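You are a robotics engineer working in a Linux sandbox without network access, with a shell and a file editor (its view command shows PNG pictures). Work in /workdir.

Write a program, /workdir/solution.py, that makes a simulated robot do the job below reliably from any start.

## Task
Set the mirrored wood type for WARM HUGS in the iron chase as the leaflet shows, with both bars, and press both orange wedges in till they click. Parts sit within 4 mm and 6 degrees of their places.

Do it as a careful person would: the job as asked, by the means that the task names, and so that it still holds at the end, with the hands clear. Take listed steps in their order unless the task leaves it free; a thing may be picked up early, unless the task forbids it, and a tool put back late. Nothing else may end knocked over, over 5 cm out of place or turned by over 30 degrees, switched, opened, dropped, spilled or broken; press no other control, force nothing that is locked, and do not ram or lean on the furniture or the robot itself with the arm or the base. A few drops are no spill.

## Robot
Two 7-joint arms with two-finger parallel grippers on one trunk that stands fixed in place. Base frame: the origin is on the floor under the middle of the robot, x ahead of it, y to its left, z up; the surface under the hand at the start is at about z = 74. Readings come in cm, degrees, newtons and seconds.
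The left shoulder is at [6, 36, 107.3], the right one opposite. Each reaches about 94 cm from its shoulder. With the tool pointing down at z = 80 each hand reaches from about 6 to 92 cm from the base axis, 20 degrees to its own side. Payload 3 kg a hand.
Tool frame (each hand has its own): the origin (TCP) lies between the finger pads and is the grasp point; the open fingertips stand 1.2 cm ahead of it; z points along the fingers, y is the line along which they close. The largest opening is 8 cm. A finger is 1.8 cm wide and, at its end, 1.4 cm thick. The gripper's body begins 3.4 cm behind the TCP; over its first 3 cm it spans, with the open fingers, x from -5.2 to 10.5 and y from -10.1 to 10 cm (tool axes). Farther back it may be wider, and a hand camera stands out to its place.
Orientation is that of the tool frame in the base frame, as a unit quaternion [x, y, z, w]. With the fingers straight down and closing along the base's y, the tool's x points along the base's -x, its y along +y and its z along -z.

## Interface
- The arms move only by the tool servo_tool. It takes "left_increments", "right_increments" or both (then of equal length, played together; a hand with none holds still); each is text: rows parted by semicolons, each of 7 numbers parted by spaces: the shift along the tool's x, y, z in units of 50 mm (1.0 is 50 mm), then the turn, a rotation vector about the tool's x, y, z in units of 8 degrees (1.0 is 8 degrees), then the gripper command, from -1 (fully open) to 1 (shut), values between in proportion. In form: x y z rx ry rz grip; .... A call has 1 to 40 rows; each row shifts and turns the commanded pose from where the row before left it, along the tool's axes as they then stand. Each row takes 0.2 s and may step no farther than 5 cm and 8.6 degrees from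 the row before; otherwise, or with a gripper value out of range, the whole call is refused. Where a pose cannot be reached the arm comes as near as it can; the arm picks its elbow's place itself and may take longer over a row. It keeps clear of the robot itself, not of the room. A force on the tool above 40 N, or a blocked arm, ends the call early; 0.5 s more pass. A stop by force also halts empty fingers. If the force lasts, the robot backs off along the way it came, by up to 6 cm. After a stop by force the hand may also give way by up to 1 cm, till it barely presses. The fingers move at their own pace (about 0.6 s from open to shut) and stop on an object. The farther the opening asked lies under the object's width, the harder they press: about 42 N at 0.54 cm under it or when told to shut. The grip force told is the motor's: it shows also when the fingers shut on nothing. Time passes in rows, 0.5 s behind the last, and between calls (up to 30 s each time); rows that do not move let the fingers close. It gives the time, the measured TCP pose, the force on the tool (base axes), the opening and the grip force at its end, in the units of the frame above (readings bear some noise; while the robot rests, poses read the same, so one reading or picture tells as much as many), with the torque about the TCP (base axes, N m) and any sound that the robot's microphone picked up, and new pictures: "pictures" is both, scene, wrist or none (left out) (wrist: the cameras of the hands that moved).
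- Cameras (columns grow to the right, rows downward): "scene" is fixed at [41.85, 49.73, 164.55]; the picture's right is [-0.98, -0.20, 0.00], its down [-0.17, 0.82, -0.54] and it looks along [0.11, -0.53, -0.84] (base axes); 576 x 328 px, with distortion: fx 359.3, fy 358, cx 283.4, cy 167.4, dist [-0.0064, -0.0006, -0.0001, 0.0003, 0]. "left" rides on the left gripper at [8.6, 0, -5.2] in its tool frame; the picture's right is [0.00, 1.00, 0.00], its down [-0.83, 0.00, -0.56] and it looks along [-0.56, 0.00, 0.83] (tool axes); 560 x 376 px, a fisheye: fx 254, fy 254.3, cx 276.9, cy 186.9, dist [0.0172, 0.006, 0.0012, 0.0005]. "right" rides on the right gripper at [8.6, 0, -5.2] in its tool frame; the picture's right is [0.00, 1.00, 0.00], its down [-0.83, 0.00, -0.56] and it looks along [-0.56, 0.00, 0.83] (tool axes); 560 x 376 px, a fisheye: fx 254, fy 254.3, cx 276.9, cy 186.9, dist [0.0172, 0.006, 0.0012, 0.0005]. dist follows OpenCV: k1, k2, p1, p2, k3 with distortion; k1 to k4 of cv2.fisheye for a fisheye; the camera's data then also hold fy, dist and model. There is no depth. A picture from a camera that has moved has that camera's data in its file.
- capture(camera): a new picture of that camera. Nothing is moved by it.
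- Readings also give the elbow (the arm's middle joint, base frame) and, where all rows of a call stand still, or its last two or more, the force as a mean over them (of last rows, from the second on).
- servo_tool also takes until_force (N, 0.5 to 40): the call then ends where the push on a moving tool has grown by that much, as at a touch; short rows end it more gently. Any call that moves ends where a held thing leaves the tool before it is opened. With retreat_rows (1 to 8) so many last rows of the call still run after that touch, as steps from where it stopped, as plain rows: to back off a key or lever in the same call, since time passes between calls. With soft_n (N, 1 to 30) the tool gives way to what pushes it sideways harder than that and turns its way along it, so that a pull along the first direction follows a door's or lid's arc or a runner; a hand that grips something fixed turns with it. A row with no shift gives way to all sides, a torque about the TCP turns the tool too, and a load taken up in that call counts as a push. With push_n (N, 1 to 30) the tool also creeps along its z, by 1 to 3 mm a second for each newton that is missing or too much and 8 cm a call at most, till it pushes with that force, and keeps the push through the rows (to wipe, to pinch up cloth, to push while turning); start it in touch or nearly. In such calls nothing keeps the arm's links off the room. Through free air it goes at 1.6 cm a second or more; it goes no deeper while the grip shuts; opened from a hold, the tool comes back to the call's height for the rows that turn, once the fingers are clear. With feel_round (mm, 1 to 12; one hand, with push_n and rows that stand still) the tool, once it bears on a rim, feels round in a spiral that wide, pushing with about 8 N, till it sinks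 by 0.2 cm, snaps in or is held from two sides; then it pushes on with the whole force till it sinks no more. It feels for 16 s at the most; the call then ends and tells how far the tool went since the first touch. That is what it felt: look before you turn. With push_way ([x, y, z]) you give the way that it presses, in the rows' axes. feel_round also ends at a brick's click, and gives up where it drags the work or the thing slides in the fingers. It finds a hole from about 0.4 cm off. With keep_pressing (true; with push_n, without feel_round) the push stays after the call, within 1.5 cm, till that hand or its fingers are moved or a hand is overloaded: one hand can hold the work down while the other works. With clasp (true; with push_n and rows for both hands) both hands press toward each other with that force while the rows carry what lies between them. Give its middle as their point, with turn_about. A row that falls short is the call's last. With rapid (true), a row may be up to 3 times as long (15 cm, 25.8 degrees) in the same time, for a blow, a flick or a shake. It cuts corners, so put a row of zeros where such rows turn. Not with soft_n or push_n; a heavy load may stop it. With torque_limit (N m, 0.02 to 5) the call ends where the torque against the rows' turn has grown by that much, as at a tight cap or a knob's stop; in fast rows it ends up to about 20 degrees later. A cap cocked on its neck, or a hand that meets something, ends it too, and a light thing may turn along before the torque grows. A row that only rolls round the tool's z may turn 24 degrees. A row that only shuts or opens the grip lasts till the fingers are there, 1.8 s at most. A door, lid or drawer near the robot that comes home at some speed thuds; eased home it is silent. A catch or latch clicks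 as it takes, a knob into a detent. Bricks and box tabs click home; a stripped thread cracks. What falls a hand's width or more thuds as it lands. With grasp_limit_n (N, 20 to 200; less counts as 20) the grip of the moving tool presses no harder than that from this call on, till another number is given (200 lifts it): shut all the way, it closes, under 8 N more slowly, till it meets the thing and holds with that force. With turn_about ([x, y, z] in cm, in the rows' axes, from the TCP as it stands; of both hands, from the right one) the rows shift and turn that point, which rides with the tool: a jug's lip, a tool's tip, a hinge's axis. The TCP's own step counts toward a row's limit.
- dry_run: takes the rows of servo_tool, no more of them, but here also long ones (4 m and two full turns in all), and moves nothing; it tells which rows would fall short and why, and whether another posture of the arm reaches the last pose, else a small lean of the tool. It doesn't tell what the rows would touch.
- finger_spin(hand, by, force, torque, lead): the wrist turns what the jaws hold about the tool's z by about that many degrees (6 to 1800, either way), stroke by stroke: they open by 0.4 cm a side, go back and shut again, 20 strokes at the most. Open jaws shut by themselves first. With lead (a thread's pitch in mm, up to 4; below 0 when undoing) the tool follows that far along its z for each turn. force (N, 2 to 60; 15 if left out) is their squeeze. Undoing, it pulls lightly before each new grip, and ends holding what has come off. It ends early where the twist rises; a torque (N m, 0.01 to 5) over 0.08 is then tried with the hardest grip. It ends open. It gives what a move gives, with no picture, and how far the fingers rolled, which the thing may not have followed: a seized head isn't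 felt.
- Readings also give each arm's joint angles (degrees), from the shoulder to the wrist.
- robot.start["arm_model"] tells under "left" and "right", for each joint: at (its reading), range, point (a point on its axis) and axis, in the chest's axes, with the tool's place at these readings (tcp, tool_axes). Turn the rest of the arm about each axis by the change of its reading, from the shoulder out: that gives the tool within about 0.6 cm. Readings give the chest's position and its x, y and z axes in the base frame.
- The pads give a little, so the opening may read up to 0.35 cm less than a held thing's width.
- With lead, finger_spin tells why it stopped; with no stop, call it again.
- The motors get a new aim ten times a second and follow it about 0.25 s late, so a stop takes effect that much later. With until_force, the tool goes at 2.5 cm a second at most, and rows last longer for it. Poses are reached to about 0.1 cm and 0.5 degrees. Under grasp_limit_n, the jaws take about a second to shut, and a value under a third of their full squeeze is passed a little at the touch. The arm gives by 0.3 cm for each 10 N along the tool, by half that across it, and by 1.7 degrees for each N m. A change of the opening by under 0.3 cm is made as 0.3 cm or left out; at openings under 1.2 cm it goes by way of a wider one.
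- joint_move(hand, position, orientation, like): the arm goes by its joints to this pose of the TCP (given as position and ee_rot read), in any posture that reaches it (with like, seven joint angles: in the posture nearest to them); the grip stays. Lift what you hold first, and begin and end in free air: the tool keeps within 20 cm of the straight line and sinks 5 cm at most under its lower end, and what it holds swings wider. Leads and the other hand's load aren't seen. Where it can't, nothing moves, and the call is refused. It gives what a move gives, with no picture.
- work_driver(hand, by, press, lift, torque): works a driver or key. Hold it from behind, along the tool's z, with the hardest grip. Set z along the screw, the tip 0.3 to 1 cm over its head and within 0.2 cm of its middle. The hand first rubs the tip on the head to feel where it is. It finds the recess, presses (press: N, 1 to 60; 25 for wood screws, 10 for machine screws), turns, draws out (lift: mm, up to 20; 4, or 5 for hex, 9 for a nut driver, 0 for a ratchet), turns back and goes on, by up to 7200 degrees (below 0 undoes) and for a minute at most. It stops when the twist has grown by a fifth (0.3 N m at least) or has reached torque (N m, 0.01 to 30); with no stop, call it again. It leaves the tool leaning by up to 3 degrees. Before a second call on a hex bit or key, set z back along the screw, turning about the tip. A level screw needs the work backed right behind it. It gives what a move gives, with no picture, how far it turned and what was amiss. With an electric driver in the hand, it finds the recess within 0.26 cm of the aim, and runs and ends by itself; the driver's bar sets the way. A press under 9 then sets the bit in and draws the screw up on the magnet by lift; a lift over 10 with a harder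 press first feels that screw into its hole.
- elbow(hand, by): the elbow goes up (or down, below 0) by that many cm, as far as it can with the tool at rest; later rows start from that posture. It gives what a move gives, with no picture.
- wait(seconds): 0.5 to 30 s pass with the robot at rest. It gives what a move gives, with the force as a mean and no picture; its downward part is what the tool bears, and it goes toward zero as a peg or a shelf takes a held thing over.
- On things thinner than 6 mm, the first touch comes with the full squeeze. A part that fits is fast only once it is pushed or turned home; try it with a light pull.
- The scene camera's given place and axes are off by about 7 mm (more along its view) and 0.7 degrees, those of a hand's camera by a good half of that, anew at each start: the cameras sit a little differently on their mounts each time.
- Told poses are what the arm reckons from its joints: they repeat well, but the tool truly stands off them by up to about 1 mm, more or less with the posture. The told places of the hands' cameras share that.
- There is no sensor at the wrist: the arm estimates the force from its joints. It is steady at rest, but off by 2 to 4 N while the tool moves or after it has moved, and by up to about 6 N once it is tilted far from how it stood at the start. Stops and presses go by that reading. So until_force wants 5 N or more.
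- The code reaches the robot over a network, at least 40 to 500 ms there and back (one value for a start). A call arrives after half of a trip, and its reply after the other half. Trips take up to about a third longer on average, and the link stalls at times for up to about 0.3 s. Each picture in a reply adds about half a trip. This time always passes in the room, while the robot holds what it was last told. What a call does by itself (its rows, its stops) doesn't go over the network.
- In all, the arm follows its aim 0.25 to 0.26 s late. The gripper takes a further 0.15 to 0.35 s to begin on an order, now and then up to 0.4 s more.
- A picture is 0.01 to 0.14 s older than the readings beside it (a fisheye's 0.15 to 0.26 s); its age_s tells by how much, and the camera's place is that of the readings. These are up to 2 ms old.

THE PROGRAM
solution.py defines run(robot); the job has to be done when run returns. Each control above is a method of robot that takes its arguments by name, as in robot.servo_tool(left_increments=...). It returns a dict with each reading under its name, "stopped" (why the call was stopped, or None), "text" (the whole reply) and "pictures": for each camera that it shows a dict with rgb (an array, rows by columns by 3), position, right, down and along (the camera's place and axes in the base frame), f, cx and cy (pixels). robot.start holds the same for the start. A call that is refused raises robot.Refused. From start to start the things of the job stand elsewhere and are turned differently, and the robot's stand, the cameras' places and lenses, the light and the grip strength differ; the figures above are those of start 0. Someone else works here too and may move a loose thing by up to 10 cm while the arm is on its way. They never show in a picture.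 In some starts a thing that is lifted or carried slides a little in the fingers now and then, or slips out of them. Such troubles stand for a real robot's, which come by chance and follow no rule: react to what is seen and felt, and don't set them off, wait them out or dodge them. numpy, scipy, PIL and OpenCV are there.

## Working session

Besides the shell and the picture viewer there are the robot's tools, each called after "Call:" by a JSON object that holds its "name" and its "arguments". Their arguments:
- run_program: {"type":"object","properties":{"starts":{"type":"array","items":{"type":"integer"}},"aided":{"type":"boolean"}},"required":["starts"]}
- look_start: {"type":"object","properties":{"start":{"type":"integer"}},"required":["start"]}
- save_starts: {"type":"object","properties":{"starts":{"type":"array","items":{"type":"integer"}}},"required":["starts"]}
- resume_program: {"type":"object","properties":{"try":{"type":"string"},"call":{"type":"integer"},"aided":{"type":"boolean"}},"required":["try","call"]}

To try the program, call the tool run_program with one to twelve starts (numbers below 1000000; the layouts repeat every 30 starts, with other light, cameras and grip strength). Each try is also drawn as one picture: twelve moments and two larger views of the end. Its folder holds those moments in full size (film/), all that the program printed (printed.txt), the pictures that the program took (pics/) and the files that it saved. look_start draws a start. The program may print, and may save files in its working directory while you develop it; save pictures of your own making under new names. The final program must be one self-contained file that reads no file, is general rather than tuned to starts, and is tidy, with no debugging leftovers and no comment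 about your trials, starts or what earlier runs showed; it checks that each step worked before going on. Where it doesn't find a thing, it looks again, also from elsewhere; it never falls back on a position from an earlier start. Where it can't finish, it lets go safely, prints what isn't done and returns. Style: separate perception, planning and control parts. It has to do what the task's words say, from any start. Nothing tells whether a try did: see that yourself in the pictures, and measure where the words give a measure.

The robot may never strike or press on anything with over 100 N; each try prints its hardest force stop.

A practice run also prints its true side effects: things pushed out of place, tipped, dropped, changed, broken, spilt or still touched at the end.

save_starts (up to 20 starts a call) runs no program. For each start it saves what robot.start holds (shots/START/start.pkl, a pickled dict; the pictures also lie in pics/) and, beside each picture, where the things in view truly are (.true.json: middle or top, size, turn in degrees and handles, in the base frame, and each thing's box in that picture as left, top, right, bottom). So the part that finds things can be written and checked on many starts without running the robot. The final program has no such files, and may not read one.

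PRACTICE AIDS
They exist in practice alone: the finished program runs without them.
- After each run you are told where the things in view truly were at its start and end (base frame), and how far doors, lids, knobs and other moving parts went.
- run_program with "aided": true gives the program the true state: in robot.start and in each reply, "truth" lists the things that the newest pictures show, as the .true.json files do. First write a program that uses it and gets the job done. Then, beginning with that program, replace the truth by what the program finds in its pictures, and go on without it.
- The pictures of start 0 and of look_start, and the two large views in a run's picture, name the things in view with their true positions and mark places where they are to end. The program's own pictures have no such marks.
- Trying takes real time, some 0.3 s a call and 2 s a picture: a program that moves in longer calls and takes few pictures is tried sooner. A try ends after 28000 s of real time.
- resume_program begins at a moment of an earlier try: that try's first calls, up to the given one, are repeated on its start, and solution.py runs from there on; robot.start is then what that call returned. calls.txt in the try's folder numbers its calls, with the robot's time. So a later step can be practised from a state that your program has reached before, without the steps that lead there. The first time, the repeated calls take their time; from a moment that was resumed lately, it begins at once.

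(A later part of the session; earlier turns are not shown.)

```bash
cd /workdir && cat src/33_bench.py && cat src/31_fixtures.py && cat src/50_control.py
```

```text
# --- What is known of the bench ----------------------------------------------

CHASE_SUPPORT = 0.55

# How far a part may be off its place: to the foot, sideways, in height, and in degrees.
SEATED = {"block": (0.5, 0.7, 0.25, 7), "bar": (0.35, 0.35, 0.25, 2.5), "wedge": (0.27, 0.3, 0.6, 7)}
NEARLY_SEATED = {"block": (4, 4, 0.25, 25), "bar": (4, 3.5, 1, 12), "wedge": (0, 0, 0, 0)}


class Bench:
    """The fixtures, the parts that are set (in the chase's axes) and the loose ones."""

    def __init__(self, table, board, chase, leaflet):
        self.table, self.board, self.chase, self.leaflet = table, board, chase, leaflet
        self.form, self.sightings, self.in_hand = {}, [], None
        self.awkward = []

    @property
    def height(self):
        return top_of(self.table)

    def leaflet_floor(self):
        """The part of the table that the leaflet stands on."""
        foot = self.leaflet.pose @ (self.leaflet.size * (-0.5, 0, 0.5))
        side = LEAFLET_SIZE[0] / 2 + 1
        frame = Pose(foot, turn(Z, heading(self.leaflet.pose.R[:, 1]) - 90))
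        return span((-0.5, 25), (-side, side), (0, 1)).moved(frame)

    def floor_screen(self):
        """Covers the wooden floor that shows past the table's front edge."""
        return Box(self.table.pose @ Pose(-self.table.size[0] * X), self.table.size)

    def chase_solids(self):
        return [box.moved(self.chase) for box in CHASE_SOLIDS]

    def form_solids(self, without=None):
        return [box for name, pose in self.form.items() if name != without
                for box in SHAPES[name].solids_at(self.chase @ pose)]

    def hiding(self):
        """What can stand between a camera and a part in the chase."""
        return self.form_solids() + self.chase_solids()[1:]

    def lookalikes(self, colour, view):
        """The floor and the set parts that could be taken for this colour; from afar, inked type looks orange."""
        alike = ["blue"] if colour == "blue" else ["brown", "orange", "wood"]
        if colour == "orange" and view.detail(self.chase.p) > CLOSE - 1:
            alike.remove("wood")
        return [self.floor_screen()] + [box.grown(0.1) for name, pose in self.form.items() if SHAPES[name].colour in alike
                                        for box in SHAPES[name].solids_at(self.chase @ pose)]

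    def form_faces(self):
        """Thin plates on the parts that are set."""
        return [Box(self.chase @ pose @ Pose((SHAPES[name].size[2] + RELIEF) / 2 * Z), (*SHAPES[name].size[:2], RELIEF))
                for name, pose in self.form.items()]

    def things(self, without=None):
        """All that stands on the table, with margins for how well it is known."""
        boxes = [self.leaflet.grown(1.0), *self.chase_solids(), *self.form_solids(without)]
        for sighting in self.sightings:
            if without is None or sighting.name != without:
                margin = 0.1 if sighting.detail > CLOSE else 0.5
                boxes += [box.grown((margin, margin, 0.1)) for box in sighting.solids()]
        return boxes

    def obstacles(self, without=None):
        return [self.table, self.board.grown((0.3, 0.3, 0)), *self.things(without)]

    def ground(self, point):
        """The height of the level surface under a point."""
        levels = (self.board, self.chase_solids()[0])
        return max([self.height] + [top_of(box) for box in levels if box.covers(point, 0.3)])

    def uneven(self, points, radius):
        """Whether something at these points could lean on the chase or the board's edge."""
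        at_edge = self.board.covers(points, radius).any() and not self.board.covers(points, -radius).all()
        return at_edge or self.chase_solids()[0].covers(points, radius).any()

    def headroom(self, shape, pose):
        """How far a part is above whatever would bear it."""
        points = pose @ np.vstack([shape.vertices, shape.edges[:, :3]])
        floor = np.full(len(points), self.height)
        for box in (self.board, *self.chase_solids(), *self.form_solids()):
            under = box.covers(points, -0.1) & (points[:, 2] > top_of(box) - 0.7)
            floor = np.where(under, np.maximum(floor, top_of(box)), floor)
        return float((points[:, 2] - floor).min())

    def may_lean(self, shape, score, pose):
        """Whether one view leaves doubt about how a part lies."""
        uneven = self.uneven(np.vstack([pose.p, pose @ shape.vertices]), 0.8)
        return score < 0.72 or uneven and (shape.kind != "block" or score < 0.88)

    def was_awkward(self, name, pose):
        """Whether the part has lain like this before and had to be moved."""
        return any(other == name and np.linalg.norm(pose.p - before.p) < 5
                   and misturn(SHAPES[name].twin_near(pose, before.R).R, before.R) < 20 for other, before in self.awkward)

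    def sighting(self, name):
        return next((s for s in self.sightings if s.name == name), None)

    def forget(self, name):
        self.form.pop(name, None)
        self.sightings = [s for s in self.sightings if s.name != name]

    def expect(self, name, pose):
        """Notes where a part has probably come to lie."""
        self.forget(name)
        self.sightings.append(Sighting({SHAPES[name]: [(0.9, pose)]}))
        self.sightings[-1].name = name

    def offset(self, name, pose):
        """A pose in the chase's axes, its distance from the part's place along them, and its misturn."""
        local = SHAPES[name].twin_near(self.chase.inverse() @ pose, PLACES[name].R)
        return local, np.abs(local.p - PLACES[name].p), misturn(local.R, PLACES[name].R)

    def seat(self, name, pose):
        """Counts the part as set if it lies flat at its place; its neighbours close what gap is left."""
        local, distance, angle = self.offset(name, pose)
        *slack, play = SEATED[SHAPES[name].kind]
        seated = (distance < slack).all() and angle < play
        if seated:
            self.forget(name)
            self.form[name] = local
        return seated

    def needs_sliding(self, name, pose):
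        """Whether the part stands in the chase the right way round, near its place."""
        _, distance, angle = self.offset(name, pose)
        *slack, play = NEARLY_SEATED[SHAPES[name].kind]
        return (distance < slack).all() and angle < play

    def notice(self, view, sought=None):
        """Takes in what a picture shows; the sought part has to be found in it anew."""
        names = [name for name in PLACES if name not in self.form and name != self.in_hand]
        before = {s.name: s.pose.p for s in self.sightings}
        self.sightings = [s for s in self.sightings if not (sought and s.name == sought) and not gone(view, s)]
        standing = {s.name for s in self.sightings if not s.fallen()}
        missing = [BLOCKS[name] for name in names if name in BLOCKS and name not in standing]
        fresh = sight_parts(view, self, list(dict.fromkeys(SHAPES[name] for name in names)), missing)
        for new in fresh:
            rivals = [old for old in self.sightings if old.overlaps(new)]
            if all(old.worth() < 1.15 * new.worth() for old in rivals if old.name or old in fresh):
                self.sightings = [old for old in self.sightings if old not in rivals] + [new]
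        self.hand_out(names, before)

    def hand_out(self, names, before):
        """Gives each name to one sighting; between equals, to the one nearest to where it was."""
        merit = np.zeros((len(names), len(self.sightings)))
        for j, sighting in enumerate(self.sightings):
            sighting.name = None
            for i, name in enumerate(names):
                if SHAPES[name] in sighting.guesses:
                    away = np.linalg.norm(sighting.pose.p - before.get(name, self.chase @ PLACES[name].p))
                    merit[i, j] = (sighting.guesses[SHAPES[name]][0][0] - 0.2 * sighting.fallen()
                                   + 0.02 / (1 + away) + 0.03 * (name == WEDGES[0]))
        for i, j in zip(*linear_sum_assignment(merit, maximize=True)):
            if merit[i, j] > 0:
                self.sightings[j].name = names[i]
        self.sightings = [s for s in self.sightings if s.name or s.shape.kind != "bar"]

    def track_chase(self, view):
        """Measures the chase anew, as it is loose; false if the picture does not show it there."""
        chase, support = fit_chase(view, self.chase, self.form_solids() + view.load)
        note("chase", chase.p - self.chase.p, heading(chase.R[:, 0]), support)  #dbg
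        if support > CHASE_SUPPORT:
            self.chase = chase
        return support > CHASE_SUPPORT


def find_bench(views, height):
    board = find_board(views, height + BOARD)
    chase = board and find_chase(views, board)
    leaflet = board and find_leaflet(sorted(views, key=lambda view: -view.tool.p[2])[:4], board)
    return Bench(find_table(views, board), board, chase, leaflet) if chase and leaflet else None


def gone(view, sighting):
    """Whether the picture plainly shows that a part is no longer where it was seen."""
    middle = sighting.pose.p
    if view.detail(middle) < FAR + 1 or not in_full_view(view, middle, 2.5):
        return False
    points = sighting.pose @ (sighting.shape.vertices * 0.3)
    return read(view.surface(sighting.shape.colour), view.project(points)[None]).mean() < 0.1


# --- The board, the chase and the leaflet ------------------------------------

def mosaic(views, height, paints):
    """How much the table's places look like these paints, taken from all the views."""
    total, weight = 0, 1e-6
    for view in views:
        chart = Chart(view, Pose((60, 0, height)), (45, 70), 2)
        share = view.detail(chart.points) ** 4 * chart.open
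        total, weight = total + share * chart(view.paint(*paints)), weight + share
    return chart, total / weight


def find_board(views, height):
    chart, green = mosaic(views, height, ["green"])
    found = patches(cv2.morphologyEx((green > 0.5).astype(np.uint8), cv2.MORPH_CLOSE, disc(15)), 5)
    if not found or found[0].sum() < 600 * chart.scale ** 2:
        return None
    pose, sides = rectangle_round(chart.points[found[0]])
    return Box(pose.shifted(-BOARD / 2 * Z), (sides[0] + 0.5, sides[1] + 0.5, BOARD))


def find_table(views, board):
    """The table round the board, as far as its front edge; the floor beyond is wooden."""
    foot = board.pose.shifted(-BOARD / 2 * Z)
    chart, floor = mosaic(views, foot.p[2], ("brown", "wood", "orange"))
    x, y, _ = np.moveaxis(foot.inverse() @ chart.points, -1, 0)
    front = -board.size[0] / 2
    beside = np.abs(y) < board.size[1] / 2 - 5
    while front > -board.size[0] / 2 - 8 and floor[beside & (np.abs(x - front + 0.5) < 0.3)].mean() < 0.5:
        front -= 0.25
    side = board.size[1] / 2 + 15
    return span((front - 0.25, board.size[0] / 2 + 18), (-side, side), (-10, 0)).moved(foot)


def rectangle_filter(half, yaw, scale, width):
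    """A kernel that is one on a turned rectangle."""
    points = grid_on(Pose(R=turn(Z, -yaw)), width, scale)[..., :2]
    return np.clip((half - np.abs(points)) * scale + 0.5, 0, 1).prod(-1).astype(np.float32)


def find_chase(views, board):
    """The grey frame with the green board round it; its foot is the side towards the robot."""
    top = board.pose.p[2] + BOARD / 2
    chart, grey = mosaic(views, top + 1.2, ["iron"])
    green = mosaic(views, top + 1.2, ["green"])[1]
    best = (0.9, None)
    for yaw in range(-40, 41, 4):
        inner, outer, near, far = (rectangle_filter(half, yaw, chart.scale, 14) for half in (
            vec(*INNER), vec(*OUTER), vec(*OUTER) + 0.5, vec(*OUTER) + 2))
        score = sum(cv2.filter2D(image.astype(np.float32), -1, ring / ring.sum())
                    for image, ring in ((grey - green, outer - inner), (green - grey, far - near)))
        if score.max() > best[0]:
            place = chart.points.reshape(-1, 3)[score.argmax()]
            best = (score.max(), Pose(place, turn(Z, yaw)).at_height(top + BED))
    return best[1]


def find_leaflet(views, board):
    """Matches the leaflet's dark panels on planes that lean behind the board."""
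    width, height = LEAFLET_SIZE
    pattern = grid_on(Pose((13, 0, 0)), (12, width / 2 - 1), 1.5)
    dark = sum((np.abs(pattern[..., :2] - (up, left)) < np.array(LEAFLET_PANEL[::-1]) / 2).all(-1)
               for left, up in LEAFLET_PANELS).astype(np.float32)
    dark = cv2.GaussianBlur(dark, (0, 0), 0.7)
    shade = [-np.log(cv2.GaussianBlur(view.rgb.mean(-1), (0, 0), 2) + 20) for view in views]
    foot = board.pose.shifted(-BOARD / 2 * Z)

    def match(back, yaw):
        sheet = foot @ Pose((back, 0, 0), turn(Z, yaw) @ turn(Y, LEAFLET_LEAN - 90))
        score = weight = 0
        for view, image in zip(views, shade):
            chart = Chart(view, sheet @ Pose((13, 0, 0)), (12, width / 2 + 17), 1.5)
            values, seen = (np.moveaxis(sliding_window_view(a, dark.shape[1], axis=1), 1, 0).reshape(-1, dark.size)
                            for a in (chart(image), chart.open))
            score, weight = score + correlation(values, dark.ravel(), seen) * seen.sum(1), weight + seen.sum(1)
        score = score / np.maximum(weight, dark.size / 2)
        side = (score.argmax() - (len(score) - 1) / 2) / 1.5
        return score.max(), back, yaw, sheet @ Pose((0, side, 0))

    def best(backs, yaws):
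        return max((match(back, yaw) for back in backs for yaw in yaws), key=lambda m: m[0])

    _, back, yaw, _ = best(board.size[0] / 2 + np.arange(0, 15, 1.5), (-12, -6, 0, 6, 12))
    score, _, _, sheet = best(back + np.arange(-1.2, 1.3, 0.4), yaw + np.arange(-4.5, 5, 1.5))
    thickness = 10
    return Box(sheet @ Pose((height / 2, 0, -thickness / 2)), (height, width, thickness)) if score > 0.4 else None


# =============================================================================
# Control
# =============================================================================

class Setback(Exception):
    """A step did not go as planned; the job lets go safely, looks again and tries anew."""


class Arm:
    """One arm.  The robot takes steps from its commanded pose, which is followed here as the aim."""

    def __init__(self, robot, reach, sounds):
        self.robot, self.reach, self.side, self.sounds = robot, reach, reach.side, sounds
        self.camera = Camera()
        self.asked, self.held_width, self.load = WIDEST, None, []
        self.take_in(robot.start)
        self.aim, self.doubt = self.pose, 0.02 ** 2

    def take_in(self, reply):
        rotation = Rotation.from_quat(reply[self.side + "_ee_rot"]).as_matrix()
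        self.pose = Pose(reply[self.side + "_position"], rotation)
        self.force = np.array(reply[self.side + "_ft_force"], float)
        self.opening = reply[self.side + "_gripper_width"]
        self.winding = abs(reply[self.side + "_joint angles"][2])
        self.sounds += [sound for sound in ("snap", "pop") for _ in range(str(reply.get("heard")).count(sound))]

    def rows(self, poses):
        steps = [a.inverse() @ b for a, b in zip(poses, poses[1:])]
        grip = float(np.clip(1 - 2 * self.asked / WIDEST, -1, 1))
        rows = [(*step.p / 5, *turn_vector(step.R) / 8, grip) for step in steps]
        return {self.side + "_increments": "; ".join(" ".join(f"{v:.6f}" for v in row) for row in rows)}

    def play(self, poses, **options):
        """Runs the rows through these poses and gives the last reply."""
        for first in range(0, len(poses) - 1, 40):
            part = poses[first:first + 41]
            reply = self.robot.servo_tool(**self.rows(part), **options)
            self.take_in(reply)
            self.aim = part[-1]
            self.doubt += (0.003 * np.linalg.norm(part[-1].p - part[0].p)) ** 2
            log_reply(self, reply, part, options)  #dbg
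            if reply["stopped"]:
                self.aim, self.doubt = self.pose, 0.05 ** 2
                if "as was asked" in reply["stopped"]:
                    self.aim = min(self.reach.path(part, 0.01), key=lambda pose: np.linalg.norm(pose.p - self.pose.p))
                    break
                raise Setback(reply["stopped"])
        if self.held_width and abs(self.opening - self.held_width) > 0.35:
            raise Setback("the part has slipped")
        return reply

    def move(self, *way, step=4.5):
        """Through free air, where the measured pose tells what the commanded one is."""
        poses = self.reach.path([self.aim, *way], step)
        self.play(poses + poses[-1:] * (len(poses) == 1))
        error = self.pose.p - self.aim.p
        if np.linalg.norm(error) > 0.4 or misturn(self.pose.R, self.aim.R) > 2:
            self.aim, self.doubt = self.pose, 0.05 ** 2
            if np.linalg.norm(error) > 2.5:
                raise Setback("the arm fell short")
            return
        gain = self.doubt / (self.doubt + 0.045 ** 2)
        self.aim, self.doubt = self.aim.shifted(gain * error), self.doubt * (1 - gain)

    def swing_to_park(self):
        """Many moves wind up the shoulder; a move by the joints undoes that.  False if it is refused."""
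        park = self.reach.park
        try:
            reply = self.robot.joint_move(hand=self.side, position=park.p.tolist(), like=PARKED_JOINTS,
                                          orientation=Rotation.from_matrix(park.R).as_quat().tolist())
        except self.robot.Refused:
            note("REFUSED", sys.exc_info()[1])  #dbg
            return False
        self.take_in(reply)
        log_reply(self, reply, [park], {'until_force': 'UNWIND'})  #dbg
        self.aim, self.doubt = self.pose, 0.05 ** 2
        return np.linalg.norm(self.pose.p - park.p) < 2

    def push(self, goal, step):
        """In touch with something, which holds the tool off its aim."""
        poses = self.reach.path([self.aim, goal], step)
        self.play(poses + poses[-1:])

    def feel(self, goal, step=0.3, force=8):
        """Goes until it meets something; gives how far short of the goal that is."""
        poses = self.reach.path([self.aim, goal], step)
        reply = self.play(poses + poses[-1:] * (len(poses) == 1), until_force=force)
        return float(np.linalg.norm(self.pose.p - goal.p)) if reply["stopped"] else 0.0

    def grip(self, opening):
        self.asked = opening
        self.play([self.aim] * 2)

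    def clasp(self, width, tolerance):
        """Shuts on a part of this width; false if there is none between the fingers."""
        self.grip(width - 0.8)
        found = -0.35 < self.opening - width < tolerance
        self.held_width = self.opening if found else None
        return found

    def release(self, spare):
        width, self.held_width, self.load = self.held_width or self.opening, None, []
        self.grip(width + spare)

    def look(self):
        reply = self.play([self.aim] * 2, pictures="wrist")
        picture = reply["pictures"].get(self.side) or self.robot.capture(camera=self.side)["pictures"][self.side]
        log_view(self, picture, reply)  #dbg
        return View(picture, self.camera, self.pose, self.opening, self.load)

    def can_follow(self, way):
        poses = self.reach.path([self.aim, *way], 20, 30)
        reply = self.robot.dry_run(**self.rows((poses + poses[-1:])[:41]))
        note("dry", self.side, way[-1].p, reply["text"][:160]) if "fall short" in reply["text"] else None  #dbg
        return self.side + " hand would fall short" not in reply["text"]
```

```bash
cd /workdir && cat src/30_view.py
```

```text
# =============================================================================
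# Perception
# =============================================================================

# Each paint runs along a line of (log red/green, log blue/green), from glare to deep shade.
PAINTS = {
    "ink": [(0.24, -0.06), (1.2, 0.0)],
    "wood": [(0.17, -0.34), (0.26, -0.58), (0.31, -0.9)],
    "brown": [(0.28, -0.27), (0.43, -0.5)],
    "orange": [(0.53, -0.55), (0.6, -0.8), (0.68, -1.3)],
    "blue": [(-0.1, 0.13), (-0.35, 0.33)],
    "green": [(-0.14, -0.15), (-0.22, -0.22), (-0.3, -0.26)],
    "table": [(0.06, -0.14), (0.12, -0.23)],
    "iron": [(-0.01, 0.02), (0.02, -0.03)],
}
# The paints that a thing of each colour shows in, with its edges, glare and shade.
SURFACES = {"wood": ("wood", "brown", "ink"), "brown": ("brown", "orange", "wood", "ink"),
            "orange": ("orange", "brown", "ink"), "blue": ("blue",), "iron": ("iron", "table")}
CHROMA = np.arange(-1.6, 1.6, 0.02)
CONTRAST = np.array([[0.33, 0.34, 0.33], [1.2, -1.2, 0], [0.4, 0.4, -0.8]], np.float32)


def paint_tables():
    """For every chromaticity, how likely it is to be each of the paints."""
    grid = np.stack(np.meshgrid(CHROMA, CHROMA, indexing="ij"), -1)
    distance = {}
    for name, line in PAINTS.items():
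        stops = np.vstack([np.linspace(a, b, 25) for a, b in zip(line, line[1:])])
        distance[name] = ((grid[:, :, None] - stops) ** 2).sum(-1).min(-1)
    nearest = np.min(list(distance.values()), axis=0)
    odds = {name: np.exp((nearest - d) / (2 * 0.05 ** 2)) for name, d in distance.items()}
    total = sum(odds.values())
    return {name: (value / total).astype(np.float32) for name, value in odds.items()}


PAINT_TABLES = paint_tables()


class Camera:
    """What has been learnt about a hand's camera: how it sits and its colour cast."""

    def __init__(self):
        self.mount = Pose()
        self.cast = np.zeros(2)


class View:
    """One picture of a hand's fisheye camera, with the hand and its load as they stood."""

    def __init__(self, picture, camera, tool, opening, load=()):
        self.lens, self.camera, self.tool = picture, camera, tool
        self.hand = [box.moved(tool) for box in finger_solids(opening) + [PALM]]
        self.load = [box.moved(tool) for box in load]
        left, _, right = np.linalg.svd(np.array([picture[k] for k in ("right", "down", "along")]).T)
        self.told = Pose(picture["position"], left @ right)
        raw = picture["rgb"].astype(np.float32)
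        self.rgb = cv2.GaussianBlur(raw, (0, 0), 0.6)
        soft = np.log(cv2.GaussianBlur(raw, (0, 0), 1.0) + 4)
        chroma = soft[..., [0, 2]] - soft[..., [1]]
        green = (chroma[..., 0] < -0.12) & (chroma[..., 1] < -0.05) & (raw[..., 1] > 25)
        if green.sum() > 8000:
            camera.cast = np.median(chroma[green], axis=0) - PAINTS["green"][1]
        cells = (chroma - camera.cast - CHROMA[0]) / (CHROMA[1] - CHROMA[0])
        self.cells = tuple(np.moveaxis(np.clip(np.rint(cells), 0, len(CHROMA) - 1), -1, 0).astype(int))
        red, blue = np.moveaxis(self.rgb[..., [0, 2]] * np.exp(-camera.cast), -1, 0)
        self.redness = (red + blue - 2 * self.rgb[..., 1]).astype(np.float32)
        self.ink = np.clip(self.redness / (self.rgb.mean(-1) + 30) + 0.06, 0, None)
        self.painted = {}

    @property
    def pose(self):
        return self.told @ self.camera.mount

    def paint(self, *names):
        """How much each pixel looks like one of these paints."""
        if names not in self.painted:
            self.painted[names] = sum(PAINT_TABLES[name] for name in names)[self.cells]
        return self.painted[names]

    def surface(self, colour):
        """How much each pixel looks like a thing of this colour; the fringes of inked type are no wedge."""
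        if colour not in self.painted:
            self.painted[colour] = self.paint(*SURFACES[colour])
            if colour == "orange":
                core = cv2.erode((self.paint("orange", "brown") > 0.4).astype(np.uint8), disc(7))
                self.painted[colour] = self.painted[colour] * cv2.dilate(core, disc(13))
        return self.painted[colour]

    def project(self, points):
        local, k = self.pose.inverse() @ points, self.lens["dist"]
        radius = np.hypot(local[..., 0], local[..., 1]) + 1e-12
        t = np.arctan2(radius, local[..., 2])
        t2 = t * t
        scale = t * (1 + t2 * (k[0] + t2 * (k[1] + t2 * (k[2] + t2 * k[3])))) / radius
        return (local[..., :2] * scale[..., None] * (self.lens["f"], self.lens["fy"])
                + (self.lens["cx"], self.lens["cy"]))

    def shows(self, points, solids=()):
        """Which points are in the picture and hidden neither by the hand nor by the solids."""
        pixels, (rows, columns) = self.project(points), self.ink.shape
        seen = np.linalg.norm(pixels - (self.lens["cx"], self.lens["cy"]), axis=-1) < columns / 2 - 12
        seen &= (pixels[..., 1] > 4) & (pixels[..., 1] < rows - 5)
        eye = self.pose.p
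        for box in (*self.hand, *solids):
            seen[seen] = ~box.blocks(eye, points[seen])
        return seen

    def toward(self, point, z):
        """The place at this height that the picture shows where it shows the point."""
        eye = self.pose.p
        return eye + (point - eye) * (z - eye[2]) / (point[2] - eye[2])

    def detail(self, points):
        """Pixels per cm on a level surface at these points."""
        way = self.pose.p - points
        distance = np.linalg.norm(way, axis=-1)
        return self.lens["f"] / distance * np.sqrt(np.abs(way[..., 2]) / distance)


def read(image, pixels):
    """The image's values at an array of pixel positions."""
    flat = pixels.reshape(len(pixels), -1, 2).astype(np.float32)
    values = cv2.remap(image, flat, None, cv2.INTER_LINEAR)
    return values.reshape(pixels.shape[:-1] + image.shape[2:])


def grid_on(plane, half, scale):
    """Points on a pose's x-y plane, this many to the cm, indexed by x and then y."""
    ticks = [np.arange(-int(h * scale), int(h * scale) + 1) / scale for h in np.broadcast_to(half, 2)]
    x, y = np.meshgrid(*ticks, indexing="ij")
    return plane @ np.stack([x, y, np.zeros_like(x)], -1)


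class Chart:
    """A picture redrawn on a plane, without the hand and what lies before or behind the solids."""

    def __init__(self, view, plane, half, scale, solids=()):
        self.scale = scale
        self.points = grid_on(plane, half, scale)
        self.pixels = view.project(self.points)
        coarse = view.shows(self.points[::2, ::2])
        beyond = 2 * self.points[::2, ::2] - view.pose.p
        for box in solids:
            coarse[coarse] = ~box.blocks(view.pose.p, beyond[coarse])
        self.open = coarse.repeat(2, 0).repeat(2, 1)[:len(self.points), :self.points.shape[1]]

    def __call__(self, image):
        return read(image, self.pixels) * self.open


def disc(diameter):
    return cv2.getStructuringElement(cv2.MORPH_ELLIPSE, (int(diameter) | 1,) * 2)


def patches(mask, opening):
    """The connected parts of a mask once thinner things are removed, largest first."""
    mask = cv2.morphologyEx(mask.astype(np.uint8), cv2.MORPH_OPEN, disc(opening))
    count, labels, stats, _ = cv2.connectedComponentsWithStats(mask)
    order = sorted(range(1, count), key=lambda i: -stats[i, cv2.CC_STAT_AREA])
    return [labels == i for i in order[:25]]


def rectangle_round(points):
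    """The smallest level rectangle round the points, with its y along the longer side."""
    middle, sides, angle = cv2.minAreaRect(points[:, :2].astype(np.float32))
    angle = wrap(angle + (90 if sides[0] > sides[1] else 0), 180)
    return Pose((*middle, points[0, 2]), turn(Z, angle)), sorted(sides)


def correlation(a, b, weight):
    """The weighted correlation of two arrays over their last axis."""
    total = weight.sum(-1, keepdims=True) + 1e-9
    a, b = (v - (v * weight).sum(-1, keepdims=True) / total for v in (a, b))
    return (a * b * weight).sum(-1) / np.sqrt((a * a * weight).sum(-1) * (b * b * weight).sum(-1) + 1e-9)


# --- Fitting a model's edges to a picture ------------------------------------

class Evidence:
    """Edge points found in a picture, each a measure of the model's shift across it."""

    def __init__(self, points, slopes, offsets, weights):
        self.points, self.slopes, self.offsets, self.weights = points, slopes, offsets, weights

    def rows(self, centre):
        """How a shift and a turn about the centre move each edge, in pixels."""
        return np.hstack([self.slopes, np.cross(self.points - centre, self.slopes)])

    def support(self):
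        """The share of the visible edges that lie where the model has them."""
        return float((self.weights * np.exp(-0.5 * (self.offsets / 1.2) ** 2)).sum()
                     / max(len(self.weights), 15))


def find_edges(view, pose, edges, reach, solids, kind, colour=None):
    """Searches across the visible edges of a "solid", of its "rim" only, or round a "face".

    Without a colour the face is one of ink.
    """
    points = pose @ edges[:, :3]
    way, first, second = (edges[:, i:i + 3] @ pose.R.T for i in (3, 6, 9))
    ray = unit(view.pose.p - points)
    facing = np.stack([(ray * first).sum(1), (ray * second).sum(1)])
    rim = (facing.max(0) > 0) & (facing.min(0) <= 0)
    seen = {"solid": rim | (facing.min(0) > 0.15), "rim": rim, "face": facing[0] > 0.2}[kind] & view.shows(points, solids)
    if not seen.any():
        return Evidence(points[:0], points[:0], np.zeros(0), np.zeros(0))
    outward = (second if kind == "face" else first + second)[seen]
    points, way, rim = points[seen], way[seen], rim[seen]
    moved = view.project(points + np.vstack([np.zeros(3), np.eye(3) * 1e-3])[:, None])
    pixels, slope = moved[0], np.moveaxis(moved[1:] - moved[0], 0, -1) / 1e-3
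    along = unit(np.einsum("nij,nj->ni", slope, way))
    across = along[:, ::-1] * (1, -1)
    across *= np.sign(np.einsum("ni,nij,nj->n", across, slope, outward) + 1e-9)[:, None]

    steps = np.arange(-reach - 3, reach + 3.1, 0.5)
    strip = (pixels[:, None, None] + steps[:, None, None] * across[:, None, None]
             + vec(-1.5, 0, 1.5)[:, None] * along[:, None, None])
    if colour:
        rgb, member = read(view.rgb, strip).mean(2), read(view.surface(colour), strip).mean(2)
        change = np.linalg.norm((rgb[:, 7:-3] - rgb[:, 3:-7]) @ CONTRAST.T, axis=2)
        strength = change / (rgb.mean((1, 2))[:, None] + 20)
        inside, outside = member[:, :-10], member[:, 10:]
        bounded = np.where(rim[:, None], np.clip(inside - outside, 0, 1), inside * outside)
        trust = 0.1 + 0.9 * (inside if kind == "face" else bounded)
    else:
        ink = read(view.ink, strip).mean(2)
        strength, trust = np.clip(ink[:, 3:-7] - ink[:, 7:-3], 0, None) * 1.5, np.ones((len(ink), 1))
    steps, every = steps[5:-5], np.arange(len(points))
    merit = np.sqrt(strength) * trust * np.exp(-0.5 * (steps / (0.6 * reach)) ** 2)
    peak = (strength[:, 1:-1] >= strength[:, :-2]) & (strength[:, 1:-1] > strength[:, 2:])
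    best = (merit[:, 1:-1] * peak).argmax(1) + 1
    before, at, after = (strength[every, best + i] for i in (-1, 0, 1))
    offsets = steps[best] + np.clip(0.25 * (before - after) / (before - 2 * at + after - 1e-9), -0.25, 0.25)
    weights = np.clip(at / 0.12, 0, 1) * np.broadcast_to(trust, strength.shape)[every, best] * peak.any(1)
    return Evidence(points, np.einsum("ni,nij->nj", across, slope), offsets, weights)


def solve(rows, offsets, weights, reach, stiffness, slack):
    """The robust least-squares step, held by a prior that would like it to be slack."""
    step = np.zeros(rows.shape[1])
    for scale in (1.0, 0.5, 0.3, 0.3):
        robust = weights / (1 + ((offsets - rows @ step) / (scale * reach)) ** 2) ** 2
        step = np.linalg.solve((rows.T * robust) @ rows + stiffness,
                               (rows.T * robust) @ offsets + stiffness @ slack)
    return step


class Prior:
    """Where a thing is expected, and how surely along and about the given axes."""

    def __init__(self, pose, shift, tilt, axes=np.eye(3)):
        self.pose = pose
        frame = np.kron(np.eye(2), axes)
        self.stiffness = frame @ np.diag(np.r_[shift, np.radians(tilt)] ** -2.0) @ frame.T

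    def slack(self, pose):
        return np.r_[self.pose.p - pose.p, np.radians(turn_vector(self.pose.R @ pose.R.T))]


def fit(gather, prior, reaches, start=None):
    """Moves a model until its edges lie on the picture's; gives its pose and support."""
    pose = start or prior.pose
    for reach in reaches:
        found = gather(pose, reach)
        rows = np.vstack([e.rows(pose.p) for e in found])
        offsets, weights = (np.concatenate([getattr(e, k) for e in found]) for k in ("offsets", "weights"))
        pose = pose.nudged(solve(rows, offsets, weights, reach, prior.stiffness, prior.slack(pose)))
    return pose, float(np.mean([e.support() for e in gather(pose, 2)]))


CHASE_RIM = solid_edges(corners((2 * OUTER[0], 2 * OUTER[1], RAIL + BED)) + (RAIL - BED) / 2 * Z)[::2]


def lengthwise(views, shape, pose, solids):
    """The shift along a bar that brings its ends onto those of the stripe of paint."""
    ticks, shifts = np.arange(-160, 161) / 10, np.arange(-40, 41) / 10
    scores = -2 * np.abs(shifts)
    for view in views:
        eye = pose.inverse() @ view.pose.p
        axis = 1 + np.abs(eye[1:]).argmax()
        face = np.eye(3)[axis] * np.sign(eye[axis]) * shape.size[axis] / 2
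        rays = shape.vertices - eye
        shadow = eye[0] + rays[:, 0] * (face[axis] - eye[axis]) / rays[:, axis]
        points = pose @ (face + np.outer(ticks, X))
        painted = read(view.paint(shape.colour, "ink"), view.project(points)[None])[0]
        beyond = np.abs(ticks - shifts[:, None] - (shadow.max() + shadow.min()) / 2) - np.ptp(shadow) / 2
        scores += (-np.sign(beyond) * (beyond < 2)) @ ((painted - 0.5) * view.shows(points, solids))
    return pose.R[:, 0] * shifts[scores.argmax()]


def fit_part(views, shape, prior, solids, reaches=(8, 5, 3, 2, 2), start=None):
    def gather(pose, reach):
        hiding = solids + shape.solids_at(pose)[1:]
        return ([find_edges(view, pose, shape.edges, reach, hiding, "solid", shape.colour) for view in views]
                + [find_edges(view, pose, shape.outline, reach, solids, "face") for view in views
                   if shape.loops and pose.R[:, 2] @ unit(view.pose.p - pose.p) > 0.3])
    return fit(gather, prior, reaches, start)


def fit_resting(view, shape, guess, shift, tilt, solids):
    """A bar's long edges say nothing of where its ends are, so these are looked for apart."""
    pose, support = fit_part([view], shape, Prior(guess, shift, tilt), solids)
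    if shape.kind != "bar":
        return pose, support
    centred = pose.shifted(lengthwise([view], shape, pose, solids))
    return fit_part([view], shape, Prior(centred, shift, tilt), solids, (4, 3, 2))


def chase_edges(view, chase, reach, solids):
    """Far from the fit only the chase's rim against the board is unmistakable."""
    if reach > 4:
        return find_edges(view, chase, CHASE_RIM, reach, solids, "rim", "iron")
    return find_edges(view, chase, CHASE_EDGES, reach, solids, "face", "iron")


def fit_chase(view, chase, solids):
    """The best of the fits from where the chase was and from round about; a shadow can mislead one."""
    prior = Prior(chase, (0.5, 0.5, 0.03), (0.1, 0.1, 3))

    def fitted(shift, reaches):
        return fit(lambda pose, reach: [chase_edges(view, pose, reach, solids)], prior, reaches, chase.shifted(shift))

    fine = (4, 3, 2, 2)
    stayed = fitted(0, fine)
    shifts = [way * step for way in (X, Y) for step in (-0.5, -0.25, 0.25, 0.5)]
    moved = max([fitted(0, (16, 10, 6, *fine))] + [fitted(shift, fine) for shift in shifts], key=lambda f: f[1])
    return moved if moved[1] > stayed[1] + 0.04 else stayed


def calibrate(views, chase, height_doubt):
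    """Fits a camera's mount together with the chase that its views show."""
    camera = views[0].camera
    prior = Prior(chase, (2, 2, height_doubt), (0.02, 0.02, 10))
    mount_prior = Prior(Pose(), (0.3, 0.3, 0.3), (0.35, 0.35, 0.35))
    stiffness = np.zeros((12, 12))
    stiffness[:6, :6], stiffness[6:, 6:] = prior.stiffness, mount_prior.stiffness
    for reach in (24, 16, 10, 6, 4, 3, 2, 2):
        found = [chase_edges(view, chase, reach, []) for view in views]
        rows = np.vstack([np.hstack([e.rows(chase.p), -e.rows(view.pose.p) @ np.kron(np.eye(2), view.told.R)])
                          for e, view in zip(found, views)])
        offsets, weights = (np.concatenate([getattr(e, k) for e in found]) for k in ("offsets", "weights"))
        slack = np.r_[prior.slack(chase), mount_prior.slack(camera.mount)]
        step = solve(rows, offsets, weights * 0.2, reach, stiffness, slack)
        chase, camera.mount = chase.nudged(step[:6]), camera.mount.nudged(step[6:])
    return chase, float(np.mean([e.support() for e in found]))
```

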